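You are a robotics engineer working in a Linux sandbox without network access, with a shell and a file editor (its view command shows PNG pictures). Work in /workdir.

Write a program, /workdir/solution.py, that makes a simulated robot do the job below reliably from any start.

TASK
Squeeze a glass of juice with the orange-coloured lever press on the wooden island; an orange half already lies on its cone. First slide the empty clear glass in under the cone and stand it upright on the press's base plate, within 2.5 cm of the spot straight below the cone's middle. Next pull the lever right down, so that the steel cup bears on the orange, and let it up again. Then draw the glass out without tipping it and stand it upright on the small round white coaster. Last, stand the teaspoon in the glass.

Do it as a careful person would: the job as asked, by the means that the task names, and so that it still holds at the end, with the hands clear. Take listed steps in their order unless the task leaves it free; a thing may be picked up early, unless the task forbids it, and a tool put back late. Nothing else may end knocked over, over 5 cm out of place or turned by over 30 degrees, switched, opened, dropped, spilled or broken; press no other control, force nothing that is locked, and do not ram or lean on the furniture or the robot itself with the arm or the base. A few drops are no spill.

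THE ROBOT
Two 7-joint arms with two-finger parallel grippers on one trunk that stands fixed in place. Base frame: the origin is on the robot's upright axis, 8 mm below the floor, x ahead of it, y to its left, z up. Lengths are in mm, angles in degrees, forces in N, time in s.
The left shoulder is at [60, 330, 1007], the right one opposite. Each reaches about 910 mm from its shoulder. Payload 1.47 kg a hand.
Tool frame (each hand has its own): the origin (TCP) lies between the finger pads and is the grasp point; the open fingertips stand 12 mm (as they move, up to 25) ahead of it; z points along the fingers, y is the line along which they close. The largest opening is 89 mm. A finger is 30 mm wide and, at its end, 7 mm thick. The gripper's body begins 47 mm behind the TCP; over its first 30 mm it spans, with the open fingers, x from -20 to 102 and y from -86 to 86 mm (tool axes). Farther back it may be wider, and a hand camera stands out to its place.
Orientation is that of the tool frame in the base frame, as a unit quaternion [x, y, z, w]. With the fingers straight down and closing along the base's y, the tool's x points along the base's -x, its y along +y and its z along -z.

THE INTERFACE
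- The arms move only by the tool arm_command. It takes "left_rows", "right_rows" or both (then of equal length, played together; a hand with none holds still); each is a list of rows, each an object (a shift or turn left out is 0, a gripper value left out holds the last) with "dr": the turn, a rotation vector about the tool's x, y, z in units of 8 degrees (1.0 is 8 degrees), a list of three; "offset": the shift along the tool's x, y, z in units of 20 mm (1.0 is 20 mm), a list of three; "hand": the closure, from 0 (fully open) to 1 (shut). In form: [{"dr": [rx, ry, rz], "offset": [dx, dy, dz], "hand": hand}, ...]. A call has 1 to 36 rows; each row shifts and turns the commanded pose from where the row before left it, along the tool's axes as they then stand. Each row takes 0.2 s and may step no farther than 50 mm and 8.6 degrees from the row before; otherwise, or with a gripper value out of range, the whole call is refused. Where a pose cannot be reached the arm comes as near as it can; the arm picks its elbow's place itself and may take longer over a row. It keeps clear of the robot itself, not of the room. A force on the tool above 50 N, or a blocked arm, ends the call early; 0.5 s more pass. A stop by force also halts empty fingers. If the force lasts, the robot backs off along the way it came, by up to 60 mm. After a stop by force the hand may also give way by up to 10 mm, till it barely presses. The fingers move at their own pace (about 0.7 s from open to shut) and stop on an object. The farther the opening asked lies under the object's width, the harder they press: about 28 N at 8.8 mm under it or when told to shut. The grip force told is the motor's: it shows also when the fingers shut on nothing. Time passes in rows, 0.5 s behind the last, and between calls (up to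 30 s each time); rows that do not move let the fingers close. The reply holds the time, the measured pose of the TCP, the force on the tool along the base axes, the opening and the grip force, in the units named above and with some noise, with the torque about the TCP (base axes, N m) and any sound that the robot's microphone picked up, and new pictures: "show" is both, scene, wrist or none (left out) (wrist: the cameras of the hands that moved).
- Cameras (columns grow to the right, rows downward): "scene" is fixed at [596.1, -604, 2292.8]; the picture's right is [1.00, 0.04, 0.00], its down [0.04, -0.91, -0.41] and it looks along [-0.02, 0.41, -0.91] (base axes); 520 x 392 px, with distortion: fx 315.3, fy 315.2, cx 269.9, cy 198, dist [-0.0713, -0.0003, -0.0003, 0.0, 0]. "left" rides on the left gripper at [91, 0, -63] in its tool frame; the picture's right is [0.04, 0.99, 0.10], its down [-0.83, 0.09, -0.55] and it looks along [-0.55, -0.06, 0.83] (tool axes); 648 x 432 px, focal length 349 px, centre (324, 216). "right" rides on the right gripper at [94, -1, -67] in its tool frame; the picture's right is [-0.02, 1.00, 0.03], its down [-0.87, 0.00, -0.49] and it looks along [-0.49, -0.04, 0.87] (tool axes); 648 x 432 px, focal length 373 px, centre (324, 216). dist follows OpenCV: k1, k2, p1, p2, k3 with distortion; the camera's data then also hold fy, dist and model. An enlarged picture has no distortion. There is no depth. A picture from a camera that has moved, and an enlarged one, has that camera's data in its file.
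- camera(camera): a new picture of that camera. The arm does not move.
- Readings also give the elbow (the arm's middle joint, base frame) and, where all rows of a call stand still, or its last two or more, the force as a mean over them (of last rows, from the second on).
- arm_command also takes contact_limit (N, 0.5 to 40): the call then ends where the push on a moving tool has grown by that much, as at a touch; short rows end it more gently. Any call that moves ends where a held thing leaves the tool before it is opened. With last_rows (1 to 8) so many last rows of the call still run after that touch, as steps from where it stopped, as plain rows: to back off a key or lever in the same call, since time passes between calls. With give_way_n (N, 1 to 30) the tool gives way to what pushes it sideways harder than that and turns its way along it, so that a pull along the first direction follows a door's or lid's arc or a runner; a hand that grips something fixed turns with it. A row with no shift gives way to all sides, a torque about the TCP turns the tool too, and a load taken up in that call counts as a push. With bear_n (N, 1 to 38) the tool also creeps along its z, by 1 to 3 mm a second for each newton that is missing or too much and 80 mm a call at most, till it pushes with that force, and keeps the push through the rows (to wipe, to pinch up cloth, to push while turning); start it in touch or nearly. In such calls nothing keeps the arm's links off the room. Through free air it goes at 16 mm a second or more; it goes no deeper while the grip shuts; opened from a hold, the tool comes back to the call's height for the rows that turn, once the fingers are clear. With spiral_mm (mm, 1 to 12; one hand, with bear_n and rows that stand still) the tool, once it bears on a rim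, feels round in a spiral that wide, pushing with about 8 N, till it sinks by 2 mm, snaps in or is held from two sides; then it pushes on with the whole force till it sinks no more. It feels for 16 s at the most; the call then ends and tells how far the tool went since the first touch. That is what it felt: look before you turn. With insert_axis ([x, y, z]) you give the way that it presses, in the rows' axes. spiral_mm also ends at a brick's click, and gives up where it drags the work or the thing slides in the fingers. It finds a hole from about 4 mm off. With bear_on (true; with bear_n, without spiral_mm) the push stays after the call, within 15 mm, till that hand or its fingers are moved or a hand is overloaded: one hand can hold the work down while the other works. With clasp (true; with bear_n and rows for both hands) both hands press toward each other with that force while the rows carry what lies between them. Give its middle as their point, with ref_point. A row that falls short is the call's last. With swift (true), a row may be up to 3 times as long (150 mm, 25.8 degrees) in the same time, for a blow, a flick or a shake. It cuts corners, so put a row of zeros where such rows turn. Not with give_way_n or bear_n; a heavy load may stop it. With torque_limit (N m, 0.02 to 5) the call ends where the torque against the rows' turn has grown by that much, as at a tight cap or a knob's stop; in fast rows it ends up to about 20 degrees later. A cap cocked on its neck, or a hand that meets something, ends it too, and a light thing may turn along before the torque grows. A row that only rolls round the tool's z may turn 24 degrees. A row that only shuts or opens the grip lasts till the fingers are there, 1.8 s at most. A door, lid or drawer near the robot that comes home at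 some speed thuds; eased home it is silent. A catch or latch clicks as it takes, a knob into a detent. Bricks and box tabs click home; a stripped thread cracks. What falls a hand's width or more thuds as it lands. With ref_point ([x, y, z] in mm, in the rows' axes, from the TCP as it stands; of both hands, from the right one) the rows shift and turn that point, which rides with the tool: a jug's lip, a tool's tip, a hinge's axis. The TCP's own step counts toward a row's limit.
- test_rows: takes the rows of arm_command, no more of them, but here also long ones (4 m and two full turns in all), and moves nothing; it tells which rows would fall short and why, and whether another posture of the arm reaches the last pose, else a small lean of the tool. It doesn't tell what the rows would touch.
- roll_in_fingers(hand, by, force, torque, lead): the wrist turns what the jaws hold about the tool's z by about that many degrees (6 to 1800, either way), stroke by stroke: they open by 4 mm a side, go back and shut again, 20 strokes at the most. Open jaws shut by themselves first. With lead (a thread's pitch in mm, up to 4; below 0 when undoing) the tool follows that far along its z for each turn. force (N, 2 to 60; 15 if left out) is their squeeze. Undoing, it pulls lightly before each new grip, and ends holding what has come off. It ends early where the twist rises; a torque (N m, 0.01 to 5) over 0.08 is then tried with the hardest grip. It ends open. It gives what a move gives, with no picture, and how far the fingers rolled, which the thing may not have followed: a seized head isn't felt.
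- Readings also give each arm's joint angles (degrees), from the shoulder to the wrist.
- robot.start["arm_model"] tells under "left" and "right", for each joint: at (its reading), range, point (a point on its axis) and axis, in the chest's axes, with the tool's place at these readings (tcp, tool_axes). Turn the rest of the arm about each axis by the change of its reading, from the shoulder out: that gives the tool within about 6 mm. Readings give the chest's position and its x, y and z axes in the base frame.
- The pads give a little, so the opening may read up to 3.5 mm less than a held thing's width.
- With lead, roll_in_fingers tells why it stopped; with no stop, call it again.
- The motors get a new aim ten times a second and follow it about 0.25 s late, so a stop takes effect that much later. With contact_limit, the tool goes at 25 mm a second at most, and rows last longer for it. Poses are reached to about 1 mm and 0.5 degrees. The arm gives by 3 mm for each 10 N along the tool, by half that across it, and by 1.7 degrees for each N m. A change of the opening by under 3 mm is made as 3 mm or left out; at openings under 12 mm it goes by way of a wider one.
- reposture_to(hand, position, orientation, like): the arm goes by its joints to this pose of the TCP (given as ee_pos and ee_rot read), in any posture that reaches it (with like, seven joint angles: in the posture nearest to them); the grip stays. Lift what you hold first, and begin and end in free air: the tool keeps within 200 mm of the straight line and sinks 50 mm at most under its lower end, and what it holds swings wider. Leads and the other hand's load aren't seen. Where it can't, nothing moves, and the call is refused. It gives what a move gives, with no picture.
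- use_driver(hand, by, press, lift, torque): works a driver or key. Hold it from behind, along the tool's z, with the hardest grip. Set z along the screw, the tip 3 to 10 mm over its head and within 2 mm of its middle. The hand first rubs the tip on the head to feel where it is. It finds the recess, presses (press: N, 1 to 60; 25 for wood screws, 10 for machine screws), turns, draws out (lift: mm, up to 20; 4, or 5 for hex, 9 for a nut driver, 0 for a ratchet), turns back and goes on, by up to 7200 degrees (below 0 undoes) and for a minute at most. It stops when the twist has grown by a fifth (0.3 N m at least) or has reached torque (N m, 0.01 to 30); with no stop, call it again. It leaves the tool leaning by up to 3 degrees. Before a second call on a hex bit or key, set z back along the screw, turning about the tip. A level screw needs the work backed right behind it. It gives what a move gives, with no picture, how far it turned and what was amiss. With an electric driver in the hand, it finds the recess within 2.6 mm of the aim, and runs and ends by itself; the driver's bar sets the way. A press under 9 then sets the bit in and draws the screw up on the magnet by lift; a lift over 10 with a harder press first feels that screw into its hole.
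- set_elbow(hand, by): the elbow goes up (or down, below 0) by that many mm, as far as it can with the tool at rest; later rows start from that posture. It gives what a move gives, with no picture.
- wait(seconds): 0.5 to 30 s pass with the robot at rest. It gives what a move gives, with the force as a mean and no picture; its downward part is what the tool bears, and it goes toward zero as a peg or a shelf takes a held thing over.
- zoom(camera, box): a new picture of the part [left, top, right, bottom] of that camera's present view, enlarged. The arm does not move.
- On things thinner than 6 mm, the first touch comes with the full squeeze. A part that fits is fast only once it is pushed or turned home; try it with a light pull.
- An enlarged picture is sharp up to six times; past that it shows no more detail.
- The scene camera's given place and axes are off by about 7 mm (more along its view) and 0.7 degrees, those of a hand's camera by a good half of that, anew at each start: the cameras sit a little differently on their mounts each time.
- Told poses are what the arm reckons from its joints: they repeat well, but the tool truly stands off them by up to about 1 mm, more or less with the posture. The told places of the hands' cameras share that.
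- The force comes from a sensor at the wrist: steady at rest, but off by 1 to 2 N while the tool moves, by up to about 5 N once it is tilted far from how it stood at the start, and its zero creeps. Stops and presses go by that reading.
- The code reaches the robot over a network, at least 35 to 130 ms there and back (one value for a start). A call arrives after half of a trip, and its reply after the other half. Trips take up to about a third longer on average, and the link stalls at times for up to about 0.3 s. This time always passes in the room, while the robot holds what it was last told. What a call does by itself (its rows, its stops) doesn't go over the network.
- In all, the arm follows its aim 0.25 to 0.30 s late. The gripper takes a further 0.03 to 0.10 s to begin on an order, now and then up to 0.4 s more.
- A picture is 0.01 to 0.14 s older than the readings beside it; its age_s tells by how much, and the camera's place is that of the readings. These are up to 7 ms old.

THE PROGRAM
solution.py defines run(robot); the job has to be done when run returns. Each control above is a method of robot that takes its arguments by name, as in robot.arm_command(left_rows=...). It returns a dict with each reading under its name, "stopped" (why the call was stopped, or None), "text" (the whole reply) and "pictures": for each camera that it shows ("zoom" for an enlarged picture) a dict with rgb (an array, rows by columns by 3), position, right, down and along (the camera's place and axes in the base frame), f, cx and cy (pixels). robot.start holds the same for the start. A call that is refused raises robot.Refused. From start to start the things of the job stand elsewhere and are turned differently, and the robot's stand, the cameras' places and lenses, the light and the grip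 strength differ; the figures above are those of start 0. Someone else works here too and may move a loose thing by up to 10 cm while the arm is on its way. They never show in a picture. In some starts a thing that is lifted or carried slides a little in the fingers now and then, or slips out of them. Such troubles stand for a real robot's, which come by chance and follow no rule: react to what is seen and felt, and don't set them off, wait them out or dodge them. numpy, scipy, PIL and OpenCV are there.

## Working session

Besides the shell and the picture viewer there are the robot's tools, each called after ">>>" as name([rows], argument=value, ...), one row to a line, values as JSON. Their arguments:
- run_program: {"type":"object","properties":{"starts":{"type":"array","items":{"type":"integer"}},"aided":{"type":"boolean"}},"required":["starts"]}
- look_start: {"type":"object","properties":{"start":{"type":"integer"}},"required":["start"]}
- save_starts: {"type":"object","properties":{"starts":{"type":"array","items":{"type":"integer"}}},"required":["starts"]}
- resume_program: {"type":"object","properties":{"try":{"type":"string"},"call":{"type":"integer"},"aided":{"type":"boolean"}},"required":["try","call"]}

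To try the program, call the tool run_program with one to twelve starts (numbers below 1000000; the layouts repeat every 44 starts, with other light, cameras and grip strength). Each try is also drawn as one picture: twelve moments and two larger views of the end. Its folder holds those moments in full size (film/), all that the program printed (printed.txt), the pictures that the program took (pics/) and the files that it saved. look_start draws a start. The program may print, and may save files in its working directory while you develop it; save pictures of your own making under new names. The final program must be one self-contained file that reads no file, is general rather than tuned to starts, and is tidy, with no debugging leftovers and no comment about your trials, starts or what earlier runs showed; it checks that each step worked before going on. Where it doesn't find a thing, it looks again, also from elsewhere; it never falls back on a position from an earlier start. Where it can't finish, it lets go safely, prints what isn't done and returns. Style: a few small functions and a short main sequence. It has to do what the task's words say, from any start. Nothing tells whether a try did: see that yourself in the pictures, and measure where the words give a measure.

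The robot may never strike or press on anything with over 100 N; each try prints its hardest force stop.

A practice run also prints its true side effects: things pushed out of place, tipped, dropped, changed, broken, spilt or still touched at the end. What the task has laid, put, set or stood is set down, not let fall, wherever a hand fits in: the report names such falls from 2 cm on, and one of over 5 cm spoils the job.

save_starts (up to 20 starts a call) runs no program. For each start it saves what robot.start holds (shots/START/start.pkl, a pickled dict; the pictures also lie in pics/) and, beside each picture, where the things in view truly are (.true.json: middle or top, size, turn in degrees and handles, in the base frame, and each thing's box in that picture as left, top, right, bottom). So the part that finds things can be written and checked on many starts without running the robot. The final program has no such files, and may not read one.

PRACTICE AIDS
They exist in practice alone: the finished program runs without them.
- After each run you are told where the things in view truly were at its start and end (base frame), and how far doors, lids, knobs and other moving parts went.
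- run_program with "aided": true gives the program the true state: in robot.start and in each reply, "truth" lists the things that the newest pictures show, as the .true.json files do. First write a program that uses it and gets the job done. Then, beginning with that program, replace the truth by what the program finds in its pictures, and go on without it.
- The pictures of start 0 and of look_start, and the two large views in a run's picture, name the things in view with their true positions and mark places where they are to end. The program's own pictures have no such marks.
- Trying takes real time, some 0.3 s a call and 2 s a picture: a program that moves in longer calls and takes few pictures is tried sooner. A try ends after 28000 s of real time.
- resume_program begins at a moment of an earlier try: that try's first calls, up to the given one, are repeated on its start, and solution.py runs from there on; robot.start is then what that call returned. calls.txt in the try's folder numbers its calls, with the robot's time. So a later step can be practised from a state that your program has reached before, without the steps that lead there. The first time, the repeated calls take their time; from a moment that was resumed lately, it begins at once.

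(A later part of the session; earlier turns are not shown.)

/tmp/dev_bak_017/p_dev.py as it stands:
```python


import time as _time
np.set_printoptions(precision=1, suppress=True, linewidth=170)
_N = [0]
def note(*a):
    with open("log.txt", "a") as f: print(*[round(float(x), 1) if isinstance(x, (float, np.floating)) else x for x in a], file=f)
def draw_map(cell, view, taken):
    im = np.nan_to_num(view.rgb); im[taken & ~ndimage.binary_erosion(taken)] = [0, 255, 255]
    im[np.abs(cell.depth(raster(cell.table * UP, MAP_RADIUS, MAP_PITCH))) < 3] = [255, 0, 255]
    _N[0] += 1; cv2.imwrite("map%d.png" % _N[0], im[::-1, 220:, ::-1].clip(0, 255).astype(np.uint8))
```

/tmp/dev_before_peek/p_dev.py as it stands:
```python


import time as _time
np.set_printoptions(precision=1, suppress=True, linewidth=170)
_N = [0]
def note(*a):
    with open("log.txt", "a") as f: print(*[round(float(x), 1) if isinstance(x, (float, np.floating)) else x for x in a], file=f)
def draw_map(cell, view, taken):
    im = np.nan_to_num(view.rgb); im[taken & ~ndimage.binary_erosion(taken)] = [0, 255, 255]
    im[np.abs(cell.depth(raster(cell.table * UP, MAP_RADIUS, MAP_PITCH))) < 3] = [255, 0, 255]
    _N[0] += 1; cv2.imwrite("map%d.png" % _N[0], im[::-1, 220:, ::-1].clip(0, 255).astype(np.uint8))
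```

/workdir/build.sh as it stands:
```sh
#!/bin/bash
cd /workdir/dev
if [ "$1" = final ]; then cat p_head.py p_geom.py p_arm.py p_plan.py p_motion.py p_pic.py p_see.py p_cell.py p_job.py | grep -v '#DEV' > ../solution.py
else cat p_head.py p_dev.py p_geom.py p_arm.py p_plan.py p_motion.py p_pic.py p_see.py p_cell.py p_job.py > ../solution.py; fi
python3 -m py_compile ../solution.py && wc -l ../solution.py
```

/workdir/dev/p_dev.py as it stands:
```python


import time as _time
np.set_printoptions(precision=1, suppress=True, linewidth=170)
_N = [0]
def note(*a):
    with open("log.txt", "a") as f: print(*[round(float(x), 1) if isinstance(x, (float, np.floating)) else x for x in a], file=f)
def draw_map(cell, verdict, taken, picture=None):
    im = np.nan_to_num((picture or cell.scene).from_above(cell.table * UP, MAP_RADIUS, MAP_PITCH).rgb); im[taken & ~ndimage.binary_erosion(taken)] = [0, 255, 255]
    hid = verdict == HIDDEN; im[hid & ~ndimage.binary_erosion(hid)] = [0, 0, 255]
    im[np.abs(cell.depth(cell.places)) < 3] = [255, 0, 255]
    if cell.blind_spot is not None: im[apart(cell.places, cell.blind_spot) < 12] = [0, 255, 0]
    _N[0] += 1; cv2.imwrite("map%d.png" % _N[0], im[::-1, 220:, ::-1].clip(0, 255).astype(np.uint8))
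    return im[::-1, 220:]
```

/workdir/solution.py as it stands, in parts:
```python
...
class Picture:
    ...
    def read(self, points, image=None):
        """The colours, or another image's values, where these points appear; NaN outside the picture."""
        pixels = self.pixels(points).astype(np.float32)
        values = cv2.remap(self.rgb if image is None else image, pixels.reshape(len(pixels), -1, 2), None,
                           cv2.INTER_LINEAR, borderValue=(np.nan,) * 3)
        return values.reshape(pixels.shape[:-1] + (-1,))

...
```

```bash
cd /workdir && cat dev/p_geom.py dev/p_plan.py dev/p_cell.py | grep -v '#DEV'
```

```text
# ---------------------------------------------------------------- geometry

def norm(v):
    return np.linalg.norm(v, axis=-1)


def apart(a, b):
    """Distance as seen from above."""
    return norm((a - b)[..., :2])


def turn(axis, degrees):
    """Rotation matrices about axis 0, 1 or 2."""
    angle = np.radians(degrees)
    i, j = (axis + 1) % 3, (axis + 2) % 3
    m = np.zeros(np.shape(angle) + (3, 3))
    m[..., axis, axis] = 1
    m[..., i, i] = m[..., j, j] = np.cos(angle)
    m[..., j, i] = np.sin(angle)
    m[..., i, j] = -m[..., j, i]
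    return m


def transposed(m):
    return np.swapaxes(m, -1, -2)


def rotated(m, v):
    return np.einsum("...ij,...j->...i", m, v)


def pose_of(position, axes):
    """4 x 4 poses from positions and rotation matrices."""
    m = np.zeros(np.broadcast_shapes(np.shape(position)[:-1], np.shape(axes)[:-2]) + (4, 4))
    m[..., :3, :3], m[..., :3, 3], m[..., 3, 3] = axes, position, 1
    return m


def placed(pose, points):
    """Points given in a pose's frame, in the base frame."""
    return np.asarray(points) @ transposed(pose[..., :3, :3]) + pose[..., None, :3, 3]


def shifted(pose, ahead=0.0, up=0.0):
    """The pose moved along its own z and along the vertical."""
    step = np.asarray(ahead)[..., None] * pose[..., :3, 2] + np.asarray(up)[..., None] * UP
    return pose_of(pose[..., :3, 3] + step, pose[..., :3, :3])


def pointing(heading, dip):
    """Tool axes with the fingers along a compass heading, dipped below level, and the camera on top."""
    return turn(2, heading) @ turn(1, 90.0 + np.asarray(dip)) @ HALF_TURN


def heading_of(v):
    return np.degrees(np.arctan2(v[..., 1], v[..., 0]))


def at_height(xy, z):
    xy = np.asarray(xy)[..., :2]
    return np.concatenate([xy, np.broadcast_to(z, xy.shape[:-1])[..., None]], axis=-1)


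def seen_at(eye, points, z):
    """Where the lines of sight from an eye through these points are at height z."""
    return eye + (points - eye) * (z - eye[..., 2:]) / (points - eye)[..., 2:]


def between(a, b, step=25.0, swing=7.0):
    """Poses along the straight way from a to b, b included."""
    shift = b[..., :3, 3] - a[..., :3, 3]
    spin = Rotation.from_matrix(transposed(a[..., :3, :3]) @ b[..., :3, :3]).as_rotvec()
    count = int(max(np.max(norm(shift)) / step, np.degrees(np.max(norm(spin))) / swing)) + 1
    return [pose_of(a[..., :3, 3] + shift * t, a[..., :3, :3] @ Rotation.from_rotvec(spin * t).as_matrix())
            for t in np.arange(1, count + 1) / count]


def to_rod(points, a, b):
    """Distance of points from the line segment a-b."""
    a, along = np.asarray(a, float), np.subtract(b, a)
    t = np.clip((points - a) @ along / (along @ along), 0, 1)
    return norm(points - a - t[..., None] * along)


def to_slab(sideways, z, low, high):
    """Distance from an upright prism, given the distance from its outline."""
    over = np.maximum(low - z, z - high)
    return np.hypot(np.maximum(sideways, 0), np.maximum(over, 0)) + np.minimum(np.maximum(sideways, over), 0)


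def to_plate(xy):
    """Distance from the outline of the press's plate, in the press's frame."""
    d = np.abs(xy - PLATE_MIDDLE) - (PLATE_HALF - PLATE_CORNER)
    return norm(np.maximum(d, 0)) + np.minimum(d.max(axis=-1), 0) - PLATE_CORNER


def lever_frame(angle):
    """The lever's frame in the press's frame, z along the lever, when it is pulled by this angle."""
    return pose_of(PIVOT, turn(0, LEVER_REST + angle))



# ---------------------------------------------------------------- planning

def room_distance(cell, points, skip=()):
    """Distance of points from the things on the table, but for those named in skip.

    Until the press is found, it may stand anywhere but close to the shoulders.
    """
    height = points[..., 2] - cell.table
    if cell.press is None:
        return to_slab(380 - np.minimum(*(apart(points, arm.shoulder) for arm in cell.arms)), height, -99, PRESS_HEIGHT)
    local = (points - cell.press[:3, 3]) @ cell.press[:3, :3]
    gaps = [to_slab(to_plate(local[..., :2]), height, -99, PLATE_TOP),
            to_slab(norm(local[..., :2]) - 60, height, 158, 300),
            to_slab(np.hypot(local[..., 0], local[..., 1] - PIVOT[1]) - 14, height, 0, PIVOT[2]),
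            to_rod(local, [0, 0, 165], [0, PIVOT[1], 165]) - 16,
            to_rod(local, [0, 0, 300], [0, PIVOT[1], 345]) - 30]
    if "clutter" not in skip:
        gaps.append(to_slab(cell.to_clutter(points), height, -99, CLUTTER_HEIGHT))
    if "lever" not in skip:
        gaps.append(to_rod(local, *placed(lever_frame(0), [[0, 0, 0], [0, 0, LEVER_LENGTH]])) - 15)
    if "glass" not in skip and cell.glass is not None:
        top = cell.glass[2] - cell.table + (128 if cell.spoon_in_glass else 92)
        gaps.append(to_slab(apart(points, cell.glass) - 35, height, 0, top))
    if "coaster" not in skip and cell.coaster is not None:
        gaps.append(to_slab(apart(points, cell.coaster) - 50, height, -99, COASTER_TOP))
    return np.min(gaps, axis=0)


def sight_gap(cell, points, eyes, skip=("clutter", "glass", "coaster")):
    """How near the lines of sight to these points pass by the press, and by the things not named in skip."""
    heights = np.max(points[..., 2], initial=0) + np.arange(0, PRESS_HEIGHT, 20)
    return np.min([room_distance(cell, seen_at(eyes, points, z), skip) for z in heights], axis=0)


def risk(cell, arm, joints, skip=(), opening=OPEN, load=0.0, margin=0.0):
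    """How near postures come to a joint's end, the room or the robot: 0 well clear, TOO_NEAR or more too near.

    load is the radius of a ball round the tool that covers what it carries.
    """
    centres, radii = arm.balls(joints, opening)
    hand, moving = 2 * len(FINGER_BALLS) + len(HAND_BALLS), len(radii) - len(UPPER_ARM_BALLS)
    points, size = centres[:, :moving], radii[:moving]
    tip = centres[:, :2].mean(axis=1, keepdims=True)
    other = cell.arms[arm is cell.arms[0]]
    other_centres, other_radii = other.balls(other.joints)
    squares = (points ** 2).sum(-1)[..., None] - 2 * points @ other_centres.T + (other_centres ** 2).sum(-1)
    room = [room_distance(cell, points, skip) - size,
            points[:, 4:, 2] - size[4:] - cell.table - 8,
            tip[..., 2] - cell.table,
            (np.sqrt(np.abs(squares)) - other_radii).min(axis=-1) - size - 20]
    if load:
        room.append(room_distance(cell, at_height(tip, np.maximum(tip[..., 2], cell.table + 90)), skip) - load)
    outer, outer_size = points[:, :hand + 2], size[:hand + 2]
    body = [to_rod(outer, arm.shoulder - 300 * UP, arm.shoulder) - 80 - outer_size,
            norm(outer - centres[:, [moving]]) - 60 - outer_size,
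            norm(outer - centres[:, [moving + 1]]) - 65 - outer_size,
            to_rod(points, *MAST) - 70 - size]
    angles = [joints - arm.limits[0] - 6, arm.limits[1] - joints - 6, joints[:, [3]] - STRETCHED]
    slack = np.concatenate([(g - margin) / 35 for g in room] + [g / 35 for g in body] + [a / 20 for a in angles], 1)
    least = slack.min(axis=1)
    return np.where(least > 0, (np.maximum(1 - slack, 0) ** 3).sum(axis=1), TOO_NEAR * (1 - least))


def rehearse(cell, arm, joints, legs, limit=TOO_NEAR):
    """The cost of each variant of a motion, infinite where it fails.

    Each leg is a pair: the poses that the variants go to in a straight line, and the options for risk.
    """
    cost, alive, start = np.zeros(len(joints)), np.arange(len(joints)), arm.tool(joints)
    allowed = np.maximum(risk(cell, arm, joints, **legs[0][1]) + 2, limit)
    for goal, options in legs:
        live, worst = np.arange(len(alive)), np.zeros(len(alive))
        for pose in between(start[alive], goal[alive], 30.0, 8.0):
            moved = arm.stepped(joints, pose[live])
            travel, danger, who = norm(moved - joints), risk(cell, arm, moved, **options), alive[live]
            keep = (travel < 30) & (danger < allowed[who])
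            allowed[who] = np.clip(danger + 2, limit, allowed[who])
            cost[who] += np.where(keep, travel / 200, np.inf)
            worst[live] = np.maximum(worst[live], np.minimum(danger, 10))
            joints, live = moved[keep], live[keep]
            if not len(live):
                return cost
        cost[alive] += worst
        alive, start = alive[live], goal
    return cost


def promising(cell, arm, motion, count):
    """The best of many chance variants of a motion for this arm: their costs, choices and first postures.

    motion(arm, choices) gives the legs by name and a cost of its own for each row of choices between -1 and 1.
    """
    choices = RNG.uniform(-1, 1, (20 * count, 8))
    legs, cost = motion(arm, choices)
    first, options = next(iter(legs.values()))
    which = np.flatnonzero(np.all([arm.spans(poses) for poses, _ in legs.values()], axis=0) & np.isfinite(cost))
    which = np.resize(which, 20 * count * bool(len(which)))
    joints = arm.any_posture(first[which])
    usable = np.flatnonzero(((joints > arm.limits[0]) & (joints < arm.limits[1])).all(axis=1))[:3 * count]
    usable = usable[risk(cell, arm, joints[usable], **options) < TOO_NEAR][:count] if len(usable) else usable
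    if not len(usable):
        return np.zeros(0), choices[:0], joints[:0]
    choices, joints = choices[which[usable]], joints[usable]
    legs, cost = motion(arm, choices)
    cost = cost + rehearse(cell, arm, joints, list(legs.values())) + norm(joints - arm.joints) / 200
    best = np.argsort(cost)[:min(20, np.isfinite(cost).sum())]
    return cost[best], choices[best], joints[best]


def best_way(cell, arm, motion, choices, goals, count):
    """The cheapest of many ways to one of these postures and on through its variant: cost, choices and poses."""
    which = np.resize(np.arange(len(goals)), count)
    start, goals = np.tile(arm.joints, (count, 1)), goals[which]
    detour = RNG.normal(0, 1, (count, 7)) * np.linspace(0, 60, count)[:, None]
    way = [(arm.tool(start + t * (goals - start) + 4 * t * (1 - t) * detour), {"margin": 12.0 * (t < 0.9)})
           for t in np.linspace(0, 1, 9)[1:]]
    legs, cost = motion(arm, choices[which])
    cost = cost + rehearse(cell, arm, start, way + list(legs.values()))
    best = np.argmin(cost)
    return cost[best], choices[which[[best]]], [poses[best] for poses, _ in way]


def plan(cell, motion, arms=None):
    """The best Move that makes a motion, or None."""
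    for count in (400, 1500):
        options = [(arm, *promising(cell, arm, motion, count)) for arm in arms or cell.arms]
        found, least = None, np.inf
        for arm, costs, choices, goals in sorted((o for o in options if len(o[1])), key=lambda o: o[1][0]):
            if costs[0] < least:
                cost, choice, way = best_way(cell, arm, motion, choices, goals, count // 2)
                if cost < least:
                    found, least = Move(cell, arm, motion, choice, way, []), cost
        if found:
            return found
    return None


def begin(cell, motions, purpose):
    """Plan the first of these motions that can be made and take the arm to its beginning."""
    for motion in motions:
        move = plan(cell, motion)
        if move:
            move.arm.go(*move.way, step=48)
            return move
    raise Trouble("no arm can " + purpose)


@dataclass
class Move:
    """A planned motion, with the way to its beginning and the trail of poses that it has passed."""
    cell: object
    arm: Arm
    motion: Callable
    choice: np.ndarray
    way: list
    trail: list
    lift: float = 0.0

    @property
    def legs(self):
        return self.motion(self.arm, self.choice)[0]

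    def pose(self, leg):
        return self.legs[leg][0][0]

    def go(self, *legs, **options):
        for leg in legs:
            self.trail.append(self.arm.aim)
            self.arm.go(self.pose(leg), **options)

    def adjust(self, first, settled=0):
        """Plan anew from this leg on, as things stand now; so many of the first choices can't change any more."""
        changes = np.linspace(0, 1, 200)[:, None] ** 2 * RNG.normal(size=(200, 8))
        changes[:, :settled] = 0
        choices = np.clip(self.choice + changes, -1, 1)
        legs, cost = self.motion(self.arm, choices)
        rest = list(legs.values())[list(legs).index(first):]
        cost = cost + rehearse(self.cell, self.arm, np.tile(self.arm.joints, (200, 1)), rest, 1.15 * TOO_NEAR)
        if not np.isfinite(cost).any():
            raise Trouble("the planned way is no longer open")
        self.choice = choices[[np.argmin(cost + 4 * np.sqrt(norm(changes)))]]


# ---------------------------------------------------------------- the workplace

class Cell:
    """The robot and what it knows of the table and the things on it."""

    def __init__(self, robot):
        self.robot, readings = robot, dict(robot.start)
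        self.arms = [Arm(robot, name, readings) for name in ("left", "right")]
        self.scene, self.scene_errors, self.close_ups = Picture.of(readings["pictures"]["scene"]), {}, []
        self.table, self.measured = USUAL_TABLE_HEIGHT, set()
        self.press = self.edge = self.clutter = self.glass = self.coaster = self.spoon = self.spoon_length = None
        self.blind_spot, self.second_looks, self.not_table = None, [], []
        self.squeezed = self.spoon_taken = self.spoon_in_glass = False

    @property
    def spot(self):
        """The spot on the press's plate below the cone."""
        return self.press[:3, 3] + PLATE_TOP * UP

    @property
    def places(self):
        """The places on the table that the maps are made of."""
        return raster(self.table * UP, MAP_RADIUS, MAP_PITCH)

    def shoulder_near(self, point):
        return min((arm.shoulder for arm in self.arms), key=lambda shoulder: apart(shoulder, point))

    def depth(self, points):
        """How far points lie behind the table's near edge."""
        return (points - self.edge[:3, 3]) @ self.edge[:3, 0]

    def to_plate(self, points):
        return to_plate(((points - self.spot) @ self.press[:3, :3])[..., :2])

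    def to_clutter(self, points):
        """How far points are, seen from above, from the things that have no part in the job."""
        if self.clutter is None:
            return np.zeros(points.shape[:-1])
        cells = np.clip((points[..., :2] + MAP_RADIUS) / MAP_PITCH + 0.5, 0, len(self.clutter) - 1).astype(int)
        return self.clutter[cells[..., 1], cells[..., 0]]

    def to_spoon(self, points):
        return to_rod(points, *placed(self.spoon, [[-55, 0, 0], [55, 0, 0]])) - 12

    def ground(self, point):
        """Where a thing would stand below this point: on the plate, the coaster or the table."""
        on_coaster = self.coaster is not None and apart(point, self.coaster) < 50
        return at_height(point, self.table + (PLATE_TOP if self.to_plate(point) < 0 else COASTER_TOP * on_coaster))

    def open_table(self, middle, radius, pitch, room):
        """The spots on the table round a point that have this much room round them."""
        spots = raster(at_height(middle, self.table), radius, pitch).reshape(-1, 3)
        gaps = [self.to_clutter(spots), self.to_plate(spots), self.to_spoon(spots),
                apart(spots, self.glass) - 35, apart(spots, self.coaster) - 52]
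        gaps += [apart(spots, place) - 100 for place in self.not_table]
        return spots[(np.min(gaps, axis=0) > room) & (self.depth(spots) > 85)]

    def free_spots(self, wish, room, count=5):
        """Some spots with this much room round them, those nearest to the wished one first."""
        spots, chosen = self.open_table(wish, 500, 15.0, room), []
        while len(spots) and len(chosen) < count:
            chosen.append(spots[np.argmin(apart(spots, wish))])
            spots = spots[apart(spots, chosen[-1]) > 60]
        return chosen

    def hand_picture(self, arm):
        picture = Picture.of(self.robot.camera(camera=arm.name)["pictures"][arm.name])
        return replace(picture, eye=picture.eye + arm.pose[:3, :3] @ arm.camera_error)

    def go_and_look(self, target, distance, heading=None):
        """A picture of a place from a hand that goes there, or None where no hand gets a view of it."""
        for farther in (0, 100, 250):
            move = plan(self, view_motion(self, target, distance + farther, heading))
            if move:
                move.arm.go(*move.way, step=48)
                return self.hand_picture(move.arm)
        return None

    def from_hand(self, kind, near, radius=MOVED, heading=None):
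        """Look for a thing near a point with a hand's camera, and park again."""
        from_front = None if heading is None else heading + 90
        picture = self.go_and_look(near + 20 * UP, kind.extent + 1.85 * radius, from_front)
        self.park()
        return picture and best_sighting(picture, kind, near, radius, heading)

    def scene_error(self, point):
        """The shift of the scene camera that puts it right at the measured place nearest to this point."""
        known = self.scene_errors.values()
        return min(known, key=lambda pair: apart(pair[0], point))[1] if known else np.zeros(3)

    def close_up(self, middle, radius, height=90.0):
        """An enlarged scene picture of the surroundings of a point; the whole picture if the point is outside."""
        pixels = self.scene.pixels(middle + np.vstack([ring(radius, 0.0), ring(radius, height)]))
        box = np.clip([pixels.min(axis=0) - 5, pixels.max(axis=0) + 5], 0, self.scene.size).astype(int)
        if (box[1] - box[0]).min() < 20:
            return self.scene
        picture = Picture.of(self.robot.zoom(camera="scene", box=box.ravel().tolist())["pictures"]["zoom"])
        return replace(picture, eye=picture.eye + self.scene_error(middle))

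    def from_scene(self, kind, near, radius=MOVED, heading=None, trust=1.0):
        """Look for a thing near a point in an enlarged scene picture; what the press would hide doesn't count."""
        height = PRESS_HEIGHT if kind is PRESS else 90.0
        found = best_sighting(self.close_up(near, radius + kind.extent, height), kind, near, radius, heading, trust)
        return None if found and kind is not PRESS and self.behind_press(found.place + kind.top) else found

    def behind_press(self, point):
        return sight_gap(self, point, self.scene.eye) < 5

    def confirmed(self, kind, candidates):
        """The best of the most promising candidates at a closer look, or None."""
        found, tried = [], []
        for candidate in sorted(candidates, key=lambda sighting: -sighting.score):
            if candidate.score > 0.12 and len(tried) < 3 and all(apart(candidate.place, p) > 60 for p in tried):
                tried.append(candidate.place)
                found.append(self.from_scene(kind, candidate.place, 50.0))
        return max(filter(None, found), key=lambda sighting: sighting.score, default=None)

    def patches(self):
        """The middles of patches that cover the table within reach."""
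        middles = placed(self.edge, [[x, y, self.table] for x in (130, 370) for y in range(-960, 961, 240)])
        return [m for m in middles if apart(m, self.shoulder_near(m)) < 950]

    def scan(self, kind):
        """Look for a thing all over the table with the scene camera."""
        self.close_ups = self.close_ups or [(middle, self.close_up(middle, 220.0)) for middle in self.patches()]
        return self.confirmed(kind, [sighting for middle, picture in self.close_ups for sighting in
                                     sightings(picture, kind, middle, 175.0, where=lambda p: self.depth(p) > 5)])

    def find_again(self, kind, near):
        """Look for a thing round where it was, from the scene or else from a hand."""
        return near is not None and (self.from_scene(kind, near) or self.from_hand(kind, near))

    def search(self, kind, near):
        """Find a thing where it was, or anywhere from the scene, or from the hands, beginning behind the press."""
        shadow = seen_at(self.scene.eye, self.spot + 230 * UP, self.table)
        found = self.find_again(kind, near) or self.scan(kind)
        for middle in sorted([shadow] + self.patches(), key=lambda m: apart(m, shadow)):
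            found = found or self.from_hand(kind, middle, 210.0)
        if not found:
            raise Trouble(f"the {kind.name} is nowhere to be seen")
        return found

    def place_press(self, sighting):
        self.press = sighting.pose @ pose_of(at_height(-PLATE_MIDDLE, 0.0), np.eye(3))

    def watch_press(self):
        """See whether the press still stands where it did, and follow it if it doesn't."""
        known = self.press @ pose_of(at_height(PLATE_MIDDLE, 0.0), np.eye(3))
        found = self.from_scene(PRESS, known[:3, 3], heading=heading_of(known[:3, 0]), trust=1.5)
        if found and PRESS.shift(known, found.pose) > 22:
            self.place_press(found)
            self.measured.discard("press")

    def watch_coaster(self):
        found = self.from_scene(COASTER, at_height(self.coaster, self.table))
        if found:
            self.coaster = found.place + COASTER.top

    def renew_scene(self):
        """Park the arms and take a new scene picture."""
        self.park()
        scene = Picture.of(self.robot.camera(camera="scene")["pictures"]["scene"])
        self.scene = replace(scene, eye=scene.eye + self.scene_error(0 * UP if self.press is None else self.spot))
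        self.close_ups = []

    def find_press(self):
        """Find the press in the scene picture, or in a new one without the arms, or else from the hands."""
        def in_scene():
            return self.confirmed(PRESS, sightings(self.scene, PRESS, at_height([600, 0], self.table), 800.0, count=25))

        found = in_scene()
        if not found:
            self.renew_scene()
            found = in_scene()
        for y in (-300, 300):
            found = found or self.from_hand(PRESS, at_height([600, y], self.table), 400.0)
        if not found:
            raise Trouble("the press is nowhere to be seen")
        self.place_press(found)

    def find_glass(self):
        """Under the cone the tray hides the glass, so there it is enough that it doesn't show beside it."""
        hidden = self.glass is not None and apart(self.glass, self.spot) < 70
        found = self.from_scene(GLASS, self.glass) if hidden else self.search(GLASS, self.glass)
        if found and (not hidden or apart(found.place, self.glass) > 15):
            self.glass = self.ground(found.place)

    def find_coaster(self):
        near = None if self.coaster is None else at_height(self.coaster, self.table)
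        laden = near is not None and apart(near, self.glass) < 100 and self.find_again(LADEN_COASTER, near)
        self.coaster = (laden or self.search(COASTER, near)).place + COASTER.top

    def spoon_shows_in_glass(self):
        if not self.behind_press(self.glass + JUICE_LEVEL * UP):
            if spoon_in_juice(self.close_up(self.glass, MOVED), self.glass):
                return True
            if not self.spoon_in_glass:
                return False
        picture = self.go_and_look(self.glass + JUICE_LEVEL * UP, 300.0)
        self.park()
        return bool(picture) and spoon_in_juice(picture, self.glass)

    def find_spoon(self):
        """The spoon is in the glass if it shows there, and either was put there or, once taken, lies nowhere else."""
        shows = self.spoon_taken and self.spoon_shows_in_glass()
        self.spoon_in_glass = shows and (self.spoon_in_glass or not self.scan(SPOON))
        if not self.spoon_in_glass:
            self.place_spoon(self.search(SPOON, None if self.spoon is None else self.ground(self.spoon[:3, 3])))

    def park(self):
        """Take the arms to the robot's sides, out of the scene camera's way."""
        for arm in self.arms:
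            arm.open_to(OPEN)
            if norm((arm.pose - arm.tool(arm.parked))[:3, 3]) < 20:
                continue
            cost, _, way = best_way(self, arm, park_motion, np.zeros((1, 8)), arm.parked[None], 300)
            move = None if np.isfinite(cost) else plan(self, park_motion, [arm])
            if np.isfinite(cost) or move:
                arm.move(*(move.way if move else way), step=48)

    def judge(self, picture, on_wood):
        """A picture's verdict on each place; TAKEN means by a thing that has no part in the job."""
        view, depths = picture.from_above(self.table * UP, MAP_RADIUS, MAP_PITCH), self.depth(self.places)
        seen = ndimage.binary_erosion(np.isfinite(view.rgb[..., 0]), np.ones((13, 13)))
        verdict = np.select([bare_wood(view, on_wood) | (depths < 25), seen], [FREE, TAKEN], OUTSIDE)
        doubtful = (verdict == TAKEN) & (depths < 650)
        points = self.places[doubtful]
        rays = (points - picture.eye) / norm(points - picture.eye)[:, None]
        hidden = sight_gap(self, points, picture.eye, ["clutter"]) < 25
        for arm in self.arms:
            centres, radii = arm.balls(arm.joints)
            for centre, radius in zip(centres - picture.eye, radii):
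                hidden |= (rays @ centre > radius) & (norm(np.cross(rays, centre)) < radius + 0.04 * norm(centre))
        own = np.minimum(room_distance(self, points, ["clutter"]), self.to_spoon(points)) < 25
        verdict[doubtful] = np.select([own, hidden], [FREE, HIDDEN], TAKEN)
        return verdict

    def map_clutter(self):
        """Map what has no part in the job, and find the widest place within reach that no camera has seen."""
        first, places = self.judge(self.scene, before_press(self.press)), self.places
        verdict = np.where(first > HIDDEN, first, np.max([first, *self.second_looks], axis=0))
        taken = (verdict == TAKEN) | (first == OUTSIDE) & (verdict != FREE) & (self.depth(places) > 150)
        blobs, _ = ndimage.label(ndimage.binary_opening(ndimage.binary_closing(taken), iterations=2))
        taken = (blobs > 0) & (np.bincount(blobs.ravel())[blobs] > 60)
        self.clutter = MAP_PITCH * ndimage.distance_transform_edt(~taken)
        in_reach = np.any([apart(places, arm.shoulder) < 900 for arm in self.arms], axis=0)
        blind = MAP_PITCH * ndimage.distance_transform_edt((verdict == HIDDEN) & in_reach & (self.clutter > 30))
        self.blind_spot = places.reshape(-1, 3)[np.argmax(blind)] if blind.max() > 22 else None

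    def survey(self):
        """With the arms out of the way, see where everything is."""
        if self.press is None:
            self.find_press()
        self.renew_scene()
        self.watch_press()
        view = self.scene.from_above(self.table * UP, MAP_RADIUS, MAP_PITCH)
        self.edge = table_edge(view, self.places, self.press)
        self.find_glass()
        self.find_coaster()
        self.find_spoon()
        self.map_clutter()

    def place_spoon(self, sighting):
        self.spoon, self.spoon_length = sighting.pose, sighting.size * np.ptp(SPOON.outline[:, 0])
```

```bash
cd /workdir && cat slips.py; for f in runs/0{1[89],2[0-9]}_start*/log.txt; do n=$(grep -c "TROUBLE.*held thing left" $f); g=$(grep -c "TROUBLE.*no proper" $f); [ "$n$g" != 00 ] && echo "$f slips=$n nogrip=$g"; done; ls -d runs/0{1[89],2[0-9]}_start* | wc -l; cat dev/p_pic.py dev/p_see.py | grep -v '#DEV'
```

```text
import re,glob
for d in sorted(glob.glob('/workdir/runs/01[7-9]_*')):
    L=open(d+'/log.txt').read()
    for s in re.split(r'^STEP ',L,flags=re.M):
        if s.startswith('put_spoon'):
            p=re.findall(r'^plan (spoon|fetch)_motion (\w)\w+ \S+ \S+ \[(\S+), (\S+),',s,flags=re.M); t=re.findall(r'touch (\S+)',s); g=re.findall(r'grip (\S+) (\S+)',s); w=re.findall(r'(?:raised|via|over) \[[^\]]*\] w (\S+)',s)
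            sl=re.findall(r'> \S+ .*row (\d+).*held thing',s)
            if p and g: print(d[-11:].replace('start',''),p[0][0],'tilt %.0f'%(12*float(p[0][2])**3 if p[0][0]=='spoon' else 58*float(p[0][2])),'flip',int(float(p[0][3])>0),'t',*t,'g',*g[0],'w',*w,'SLIP '+sl[0] if sl else '')
runs/018_start15/log.txt slips=2 nogrip=2
runs/018_start23/log.txt slips=1 nogrip=0
runs/019_start24/log.txt slips=1 nogrip=0
runs/019_start26/log.txt slips=2 nogrip=0
runs/019_start30/log.txt slips=1 nogrip=0
runs/024_start49/log.txt slips=1 nogrip=0
runs/024_start58/log.txt slips=1 nogrip=0
runs/024_start62/log.txt slips=1 nogrip=1
runs/028_start71/log.txt slips=0 nogrip=1
runs/028_start72/log.txt slips=1 nogrip=0
runs/028_start73/log.txt slips=0 nogrip=1
runs/028_start74/log.txt slips=1 nogrip=0
61


# ---------------------------------------------------------------- pictures

@dataclass
class Picture:
    """A picture with its camera."""
    rgb: np.ndarray
    eye: np.ndarray
    axes: np.ndarray
    f: float
    centre: np.ndarray

    @classmethod
    def of(cls, data):
        rgb, f, cx, cy = np.asarray(data["rgb"], np.float32), data["f"], data["cx"], data["cy"]
        if "dist" in data:
            rgb = cv2.undistort(rgb, np.array([[f, 0, cx], [0, f, cy], [0, 0, 1]]), np.array(data["dist"], float))
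        axes = np.column_stack([data["right"], data["down"], data["along"]])
        return cls(rgb, np.array(data["position"], float), axes, f, np.array([cx, cy]))

    @property
    def size(self):
        return np.array(self.rgb.shape[1::-1])

    def pixels(self, points):
        local = (np.asarray(points) - self.eye) @ self.axes
        return self.centre + self.f * local[..., :2] / np.maximum(local[..., 2:], 1.0)

    def shows(self, points):
        pixels = self.pixels(points)
        return ((pixels > 1) & (pixels < self.size - 2)).all(axis=-1)

    def read(self, points, image=None):
        """The colours, or another image's values, where these points appear; NaN outside the picture."""
        pixels = self.pixels(points).astype(np.float32)
        values = cv2.remap(self.rgb if image is None else image, pixels.reshape(len(pixels), -1, 2), None,
                           cv2.INTER_LINEAR, borderValue=(np.nan,) * 3)
        return values.reshape(pixels.shape[:-1] + (-1,))

    def from_above(self, middle, radius, pitch):
        """The level square round a point, as a camera in the same place sees it when it looks straight down."""
        points = raster(middle, radius, pitch)
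        smooth = cv2.GaussianBlur(self.rgb, (0, 0), 0.4 * pitch * self.f / norm(middle - self.eye))
        return Picture(self.read(points, smooth), self.eye, np.diag([1.0, 1.0, -1.0]),
                       (self.eye[2] - middle[2]) / pitch, (self.eye - points[0, 0])[:2] / pitch)

    @cached_property
    def edges(self):
        """Each pixel's edge against the strongest near by, times the cosine and sine of twice its direction."""
        light = cv2.GaussianBlur(np.log(self.rgb + 30), (0, 0), 0.7)
        light -= 0.5 * light.mean(axis=-1, keepdims=True)
        slopes = np.gradient(light, axis=0) - 1j * np.gradient(light, axis=1)
        field = np.nan_to_num((slopes ** 2).sum(axis=-1))
        field = cv2.GaussianBlur(np.dstack([field.real, field.imag, np.abs(field)]).astype(np.float32), (0, 0), 0.7)
        return field[..., :2] / (cv2.dilate(field[..., 2], np.ones((9, 9))) + 0.03 ** 2)[..., None]

    @cached_property
    def greyness(self):
        """How much greyer each pixel is than those round it, up to 1."""
        warmth = np.log((self.rgb[..., 0] + 10) / (self.rgb[..., 2] + 10))
        ground = cv2.medianBlur(np.clip(100 * np.nan_to_num(warmth), 0, 255).astype(np.uint8), 21) / 100
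        return np.nan_to_num(np.clip(5 * (ground - warmth) / (ground + 0.3) - 0.6, 0, 1))[..., None]

    def directions(self, strokes):
        """The cosine and sine of twice the direction in which short strokes appear."""
        run = np.diff(self.pixels(strokes), axis=-2)[..., 0, :]
        angle = 2 * np.arctan2(run[..., 1], run[..., 0])
        return np.stack([np.cos(angle), np.sin(angle)], axis=-1)

    def support(self, strokes):
        """How well these strokes lie on edges, up to 1."""
        edges = np.nan_to_num(self.read(strokes.mean(axis=-2), self.edges))
        return (edges * self.directions(strokes)).sum(axis=-1).mean(axis=-1)

    def matches(self, field, points, weights):
        """The weighted mean of a field at points round the picture's middle, when they are shifted to each pixel."""
        offsets = np.rint(self.pixels(points) - self.size // 2).astype(int)
        half = np.abs(offsets).max()
        kernel = np.zeros((2 * half + 1, 2 * half + 1, field.shape[2]), np.float32)
        np.add.at(kernel, tuple((offsets + half).T[::-1]), weights / len(points))
        return sum(cv2.filter2D(field[..., i], -1, kernel[..., i], borderType=cv2.BORDER_CONSTANT)
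                   for i in range(field.shape[2]))


def raster(middle, radius, pitch):
    steps = pitch * np.arange(-int(radius / pitch), int(radius / pitch) + 1)
    return middle + at_height(np.stack(np.meshgrid(steps, steps), axis=-1), 0.0)


# ---------------------------------------------------------------- finding things

@dataclass
class Kind:
    """How a thing looks: its outline seen from above, how far its side reaches down from that, and its colours."""
    name: str
    outline: np.ndarray
    side: float
    turns: bool
    likeness: Callable = None
    least_score: float = 0.0
    size_leeway: float = 0.09

    @property
    def extent(self):
        return norm(self.outline[:, :2]).max()

    @property
    def top(self):
        """The way up from the thing's place to its outline."""
        return self.outline[0, 2] * UP

    def shift(self, before, after):
        """How far the outline has moved at the most between two poses."""
        return norm(placed(after - before, self.outline)).max()

    def strokes(self, pose, size, eye):
        """The pieces of the silhouette that the thing shows to this eye."""
        corners = placed(pose, self.outline * np.asarray(size)[..., None, None])
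        following = np.roll(corners, -1, axis=-2)
        facing = np.cross(eye - corners, following - corners)[..., 2] > 0
        return np.stack([corners, following], axis=-2) - self.side * facing[..., None, None] * UP

    def chances(self, view, pose, size):
        """How well the thing fits a view from above, when shifted from its middle to each pixel."""
        strokes = self.strokes(pose, size, view.eye)
        fit = view.matches(view.edges, strokes.mean(axis=1), view.directions(strokes))
        if self is SPOON:
            weights = np.repeat([[1.0], [-1.0]], len(SPOON_INSIDE), axis=0)
            fit += view.matches(view.greyness, placed(pose, np.vstack([SPOON_INSIDE, SPOON_OUTSIDE])), weights)
        return fit


@dataclass
class Sighting:
    pose: np.ndarray
    size: float
    score: float

    @property
    def place(self):
        return self.pose[:3, 3]


def ring(radius, z, first=0.0, last=360.0, count=72):
    angles = np.radians(np.linspace(first, last, count, endpoint=False))
    return at_height(radius * np.column_stack([np.cos(angles), np.sin(angles)]), z)


def evenly(corners, count=120):
    """Points at equal steps round a closed line."""
    closed = np.vstack([corners, corners[:1]])
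    run = np.concatenate([[0], np.cumsum(norm(np.diff(closed, axis=0)))])
    return np.column_stack([np.interp(np.linspace(0, run[-1], count, endpoint=False), run, c) for c in closed.T])


def ramp(value, none, full):
    return float(np.nan_to_num(np.clip((value - none) / (full - none), 0, 1)))


def tints(view, pose, points):
    """The logarithms of the colours at those of these points of a thing that are in view."""
    light = np.log(view.read(placed(pose, points)) + 10)
    seen = np.isfinite(light).all(axis=-1)
    return light[seen] if seen.any() else np.zeros((1, 3))


def like_press(view, pose, size):
    """A bright red plate, with a round tray above it and a black grip high up."""
    plate, wood = tints(view, pose, PRESS.outline * [0.8, 0.85, 1]), tints(view, pose, PRESS.outline * [1.35, 1.25, 0])
    red = ramp(np.percentile(plate[:, 0] - plate[:, 1], 80), 0.25, 0.55)
    bright = ramp(np.median(plate[:, 0]) - np.percentile(wood[:, 0], 70), -0.7, -0.3)
    tray = view.support(TRAY.strokes(pose, 1.0, view.eye) + raster(np.zeros(3), 6, 2).reshape(-1, 1, 1, 3)).max()
    grip = tints(view, pose, placed(lever_frame(0), np.linspace(170 * UP, 240 * UP, 8)) - at_height(PLATE_MIDDLE, 0.0))
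    black = ramp(np.median(plate[:, 0]) - np.median(grip.max(axis=1)), 0.4, 1.2)
    return red * bright * (0.5 + tray + 0.4 * black)


def like_glass(view, pose, size):
    """A thin dark rim with much the same colours on both sides."""
    rings = [placed(pose, size * ring(GLASS_RADIUS + r, GLASS_HEIGHT)) for r in np.arange(-4, 4.1, 0.5)]
    colours = np.log(view.read(np.array(rings)) + 10)
    light = colours.mean(axis=-1)
    depth = np.minimum(light[:5].max(axis=0), light[-5:].max(axis=0)) - light[5:-5].min(axis=0)
    clear = np.mean(norm(colours[0] - colours[-1]) < 0.7)
    return ramp(np.mean(np.clip(np.nan_to_num(depth), 0, 0.5)), 0.05, 0.35) * ramp(clear, -0.15, 0.5)


def like_coaster(view, pose, size):
    """Flat white with a few dark specks, on something darker."""
    inside = tints(view, pose, np.vstack([ring(r, COASTER_TOP, count=3 * r) for r in range(3, 42, 3)]))
    outside, white = tints(view, pose, ring(64, 0.0)), np.median(inside, axis=0)
    plain = np.mean(norm(inside - white) < 0.12)
    return ramp(white[2] - np.median(outside[:, 2]), 0.05, 0.2) * ramp(np.ptp(white), 0.5, 0.3) * ramp(plain, 0.4, 0.7)


def like_laden_coaster(view, pose, size):
    """White round much of its edge, on something darker."""
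    edge = tints(view, pose, size * np.vstack([ring(r, COASTER_TOP) for r in (38, 41, 44)]))
    outside, white = tints(view, pose, ring(64, 0.0)), np.median(edge[edge[:, 2] >= np.median(edge[:, 2])], axis=0)
    return ramp(white[2] - np.median(outside[:, 2]), 0.05, 0.2) * ramp(np.ptp(white), 0.5, 0.3)


def like_spoon(view, pose, size):
    """Grey on plain wood, with a round bowl."""
    metal, around = tints(view, pose, size * SPOON_INSIDE), tints(view, pose, size * SPOON_OUTSIDE * [1.05, 1.3, 1])
    wood = np.median(around, axis=0)
    grey = ramp(wood[0] - wood[2] - np.median(metal[:, 0] - metal[:, 2]), 0.0, 0.12)
    plain = ramp(np.mean(norm(around - wood) < 0.4), 0.3, 0.6)
    bowl = max(view.support(SPOON.strokes(pose, size, view.eye)[:36]), 0)
    return grey * plain * (0.5 + 1.5 * bowl)


PRESS = Kind("press", evenly(np.vstack([
    ring(PLATE_CORNER - 1.5, PLATE_TOP - 1, 90 * i, 90 * i + 100, 10) + at_height(corner, 0.0)
    for i, corner in enumerate((PLATE_HALF - PLATE_CORNER) * [[1, 1], [-1, 1], [-1, -1], [1, -1]])])),
    10.0, True, like_press, 0.28, 0.025)
TRAY = Kind("tray", ring(59, 171.0) - at_height(PLATE_MIDDLE, 0.0), 8.0, False)
GLASS = Kind("glass", ring(GLASS_RADIUS, GLASS_HEIGHT), 0.0, False, like_glass, 0.3)
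COASTER = Kind("coaster", ring(50, COASTER_TOP), 2.0, False, like_coaster, 0.4)
LADEN_COASTER = replace(COASTER, likeness=like_laden_coaster, least_score=0.3)
SPOON = Kind("spoon", evenly(np.vstack([ring(np.array([19, 11.7]), 7.0, 18, 351, 37) - [41, 0, 0],
                                        [[58, -7, 5], [60, -5, 5], [60, 5, 5], [58, 7, 5]]])),
             1.5, True, like_spoon, 0.36)
SPOON_INSIDE = evenly(np.array([[-57, 0, 7], [-42, -9, 7], [-22, -1, 6], [57, -4, 5],
                                [57, 4, 5], [-22, 1, 6], [-42, 9, 7]]))
SPOON_OUTSIDE = evenly(np.array([[-68, -10, 0], [-42, -20, 0], [-12, -11, 0], [68, -13, 0],
                                 [68, 13, 0], [-12, 11, 0], [-42, 20, 0], [-68, 10, 0]]))


def climb(merit, guess, spread, count=60, rounds=8):
    """The values near a guess with the greatest merit, found by ever narrower chance trials, and that merit."""
    for shrink in 0.75 ** np.arange(rounds):
        trials = guess + shrink * np.multiply(spread, RNG.normal(size=(count, len(guess))))
        merits = merit(trials)
        guess = trials[np.argsort(merits)[-5:]].mean(axis=0)
    return guess, merits.max()


def camera_error(picture, tool):
    """How far a hand's camera sits from its told place, in the tool's axes, judged by the open fingers."""
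    light = np.sqrt(np.minimum(picture.rgb.max(axis=-1) / 150, 1))
    edge = np.vstack([np.linspace(a, b, 8) * [1, side, 1] for side in (1, -1) for a, b, _ in FINGER_EDGES])
    outward = np.vstack([np.tile(out, (8, 1)) * [1, side, 1] for side in (1, -1) for _, _, out in FINGER_EDGES])

    def contrast(errors):
        steps = [picture.read(placed(tool, edge + gap * outward - errors[:, None]), light)
                 - picture.read(placed(tool, edge - gap * outward - errors[:, None]), light) for gap in (0.4, 1, 2.5)]
        return np.nan_to_num(steps).mean(axis=(0, 2, 3)) - (norm(errors) / 100) ** 2
    return climb(contrast, np.zeros(3), 4.0, 400, 14)


def top_view(picture, kind, near, radius, detail):
    """The view from above, at the height of a thing's outline, with up to so many pixels to its extent."""
    pitch = max(0.8 * norm(near - picture.eye) / picture.f, kind.extent / detail)
    return picture.from_above(near + kind.top, radius + 1.3 * kind.extent, pitch), pitch


def settle(picture, kind, guess):
    """The sighting near a guess (x, y, z, heading, size) at which the outline fits best."""
    def fit(trials):
        strokes = kind.strokes(pose_of(trials[:, :3], turn(2, trials[:, 3])), trials[:, 4], view.eye)
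        return view.support(strokes) * np.clip(2 - np.abs(trials[:, 4] - 1) / kind.size_leeway, 0, 1)

    for detail in (25, 60):
        view, pitch = top_view(picture, kind, guess[:3], 10.0, detail)
        spread = [pitch, pitch, 0, 60 * kind.turns / detail, 11 * kind.size_leeway / detail]
        guess, score = climb(fit, guess, spread, 50, 7)
    pose = pose_of(guess[:3], turn(2, guess[3]))
    return Sighting(pose, guess[4], score * kind.likeness(picture, pose, guess[4]))


def sightings(picture, kind, near, radius, heading=None, count=6, where=lambda places: True):
    """The best matches of a kind of thing that stands at the height of a point and within radius of it."""
    view, pitch = top_view(picture, kind, near, radius, 25)
    if kind.turns:
        shapes = [(h, 1.0) for h in (range(0, 360, 5) if heading is None else heading + np.arange(-30, 31, 5))]
    else:
        shapes = [(0.0, size) for size in (0.95, 1.0, 1.05)]
    maps = np.array([kind.chances(view, pose_of(near, turn(2, h)), size) for h, size in shapes])
    places = raster(near, radius + 1.3 * kind.extent, pitch)
    best, found = np.where((norm(places - near) < radius) & where(places), maps.max(axis=0), 0), []
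    for _ in range(count):
        row, column = np.unravel_index(np.argmax(best), best.shape)
        if best[row, column] < 0.15:
            break
        h, size = shapes[np.argmax(maps[:, row, column])]
        flips = (0, 180) if kind.turns and heading is None else (0,)
        found += [settle(picture, kind, np.array([*places[row, column], h + flip, size])) for flip in flips]
        best[norm(places - places[row, column]) < (0.6 * kind.extent if heading is None else 9)] = 0
    return found


def best_sighting(picture, kind, near, radius, heading=None, trust=1.0):
    """The best match near a point if it is good enough, else None. One right at the point counts trust times."""
    def merit(sighting):
        return sighting.score * (1 + (trust - 1) * ramp(apart(sighting.place, near), 10, 4))

    unmoved = settle(picture, kind, np.array([*near, heading or 0.0, 1.0]))
    best = max([unmoved] + sightings(picture, kind, near, radius, heading), key=merit)
    return best if merit(best) > kind.least_score else None


def spoon_in_juice(picture, glass):
    """Whether something grey breaks the orange surface of the juice."""
    points = raster(glass + JUICE_LEVEL * UP, 22, 1.0)
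    red, _, blue = np.moveaxis(picture.read(points), -1, 0)
    warmth, inside = (red - blue) / (red + blue + 20), apart(points, glass) < 21
    return ndimage.binary_opening(inside & (warmth < 0.6 * np.percentile(warmth[inside], 75))).sum() > 90


def before_press(press):
    """Points on the table round the press's front."""
    return placed(press, np.vstack([ring(r, 0.0, 200, 400, 40) for r in (160, 200, 240, 280)]))


def bare_wood(view, on_wood):
    """Where a view from above is smooth and of the colour that most of these points have."""
    tint = cv2.GaussianBlur(np.log(view.rgb + 0.3 * view.rgb.mean(axis=-1, keepdims=True) + 10), (0, 0), 0.7)
    samples = view.read(on_wood, tint)
    wood = samples[np.argmax((norm(samples[:, None] - samples) < 0.12).sum(axis=1))]
    light, contrast = (tint - wood).mean(axis=-1), cv2.morphologyEx(tint, cv2.MORPH_GRADIENT, np.ones((4, 4)))
    hue, leeway = tint - wood - light[..., None], 0.1 + 0.3 * (wood[0] - wood[2])
    bare = (norm(hue) < leeway) & (light > -0.9)
    bare &= (contrast < 0.13 + 2 * np.nanmedian(contrast[bare], axis=0)).all(axis=-1)
    nearby = cv2.GaussianBlur(np.dstack([np.nan_to_num(hue), bare]) * bare[..., None], (0, 0), 14)
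    return bare & (norm(hue - nearby[..., :3] / (nearby[..., 3:] + 1e-6)) < 0.35 * leeway)


def table_edge(view, places, press):
    """A pose on the table's near edge, x inward: the longest line between robot and press with wood behind it."""
    off_deck = (np.abs(seen_at(view.eye, places, DECK_CORNER[2])) > DECK_CORNER + 40).any(axis=-1)
    strong = (norm(view.edges) > 0.3) & (norm(places - press[:3, 3]) < 1000) & off_deck
    points, edges, lines = places[strong], view.edges[strong], []
    wood = bare_wood(view, before_press(press)).astype(float)
    for heading in np.arange(-75, 75, 0.5):
        inward, depths = turn(2, heading)[:, 0], np.arange(180, 900, 8)
        behind = sum(ndimage.map_coordinates(wood, view.pixels(points + depth * inward).T[::-1], order=0)
                     for depth in (25, 50, 90))
        votes, _ = np.histogram(points @ inward, depths, weights=-behind * (edges @ turn(2, 2 * heading)[:2, 0]))
        votes[(depths[1:] < DECK_CORNER @ np.abs(inward)) | (depths[1:] > press[:3, 3] @ inward - 70)] = 0
        lines.append((votes.max(), heading, depths[np.argmax(votes)] + 4))
    _, heading, depth = max(lines)
    return pose_of(depth * turn(2, heading)[:, 0], turn(2, heading))
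```

```bash
cd /workdir && cp solution.py bak/solution_028_dev.py && python3 - <<'E'
import re
for n in "head geom arm plan motion pic see cell job".split():
    p=f"dev/p_{n}.py"; s=open(p).read()
    body=s.strip("\n")+"\n"
    if n!="head": body="\n\n"+body
    open(p,"w").write(body)
p="dev/p_dev.py"; s=open(p).read(); open(p,"w").write("\n\n"+s.strip("\n")+"\n")
E
./build.sh final; python3 - <<'E'
import re
s=open('/workdir/solution.py').read()
print('triple', s.count("\n\n\n\n"), 'DEV' in s, 'note(' in s, 'truth' in s, 'open(' in s, max(map(len,s.split("\n"))))
print(re.findall(r'.*(?:run \d|start \d|trial).*',s))
print(re.findall(r'.*print\(.*',s))
E
python3 -m pyflakes solution.py 2>&1 | head; cp solution.py bak/solution_final_029.py
```

```text
1548 ../solution.py
triple 0 False False False False 120
['    """The values near a guess with the greatest merit, found by ever narrower chance trials, and that merit."""', '        trials = guess + shrink * np.multiply(spread, RNG.normal(size=(count, len(guess))))', '        merits = merit(trials)', '        guess = trials[np.argsort(merits)[-5:]].mean(axis=0)', '    def fit(trials):', '        strokes = kind.strokes(pose_of(trials[:, :3], turn(2, trials[:, 3])), trials[:, 4], view.eye)', '        return view.support(strokes) * np.clip(2 - np.abs(trials[:, 4] - 1) / kind.size_leeway, 0, 1)']
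['                print("The job is done.")', '            print("Trouble:", trouble)', '    print("Not done:", ", ".join(words for _, words in remaining(cell)))']
python3.13: No module named pyflakes
```

```bash
cd /workdir && sed -i 's/chance trials/chance samples/; s/\btrials\b/samples/g' dev/p_see.py && ./build.sh final && awk 'length>120' solution.py; grep -n "samples" solution.py; cp solution.py bak/solution_final_029.py
```

```text
1548 ../solution.py
855:    """The values near a guess with the greatest merit, found by ever narrower chance samples, and that merit."""
857:        samples = guess + shrink * np.multiply(spread, RNG.normal(size=(count, len(guess))))
858:        merits = merit(samples)
859:        guess = samples[np.argsort(merits)[-5:]].mean(axis=0)
884:    def fit(samples):
885:        strokes = kind.strokes(pose_of(samples[:, :3], turn(2, samples[:, 3])), samples[:, 4], view.eye)
886:        return view.support(strokes) * np.clip(2 - np.abs(samples[:, 4] - 1) / kind.size_leeway, 0, 1)
943:    samples = view.read(on_wood, tint)
944:    wood = samples[np.argmax((norm(samples[:, None] - samples) < 0.12).sum(axis=1))]
```

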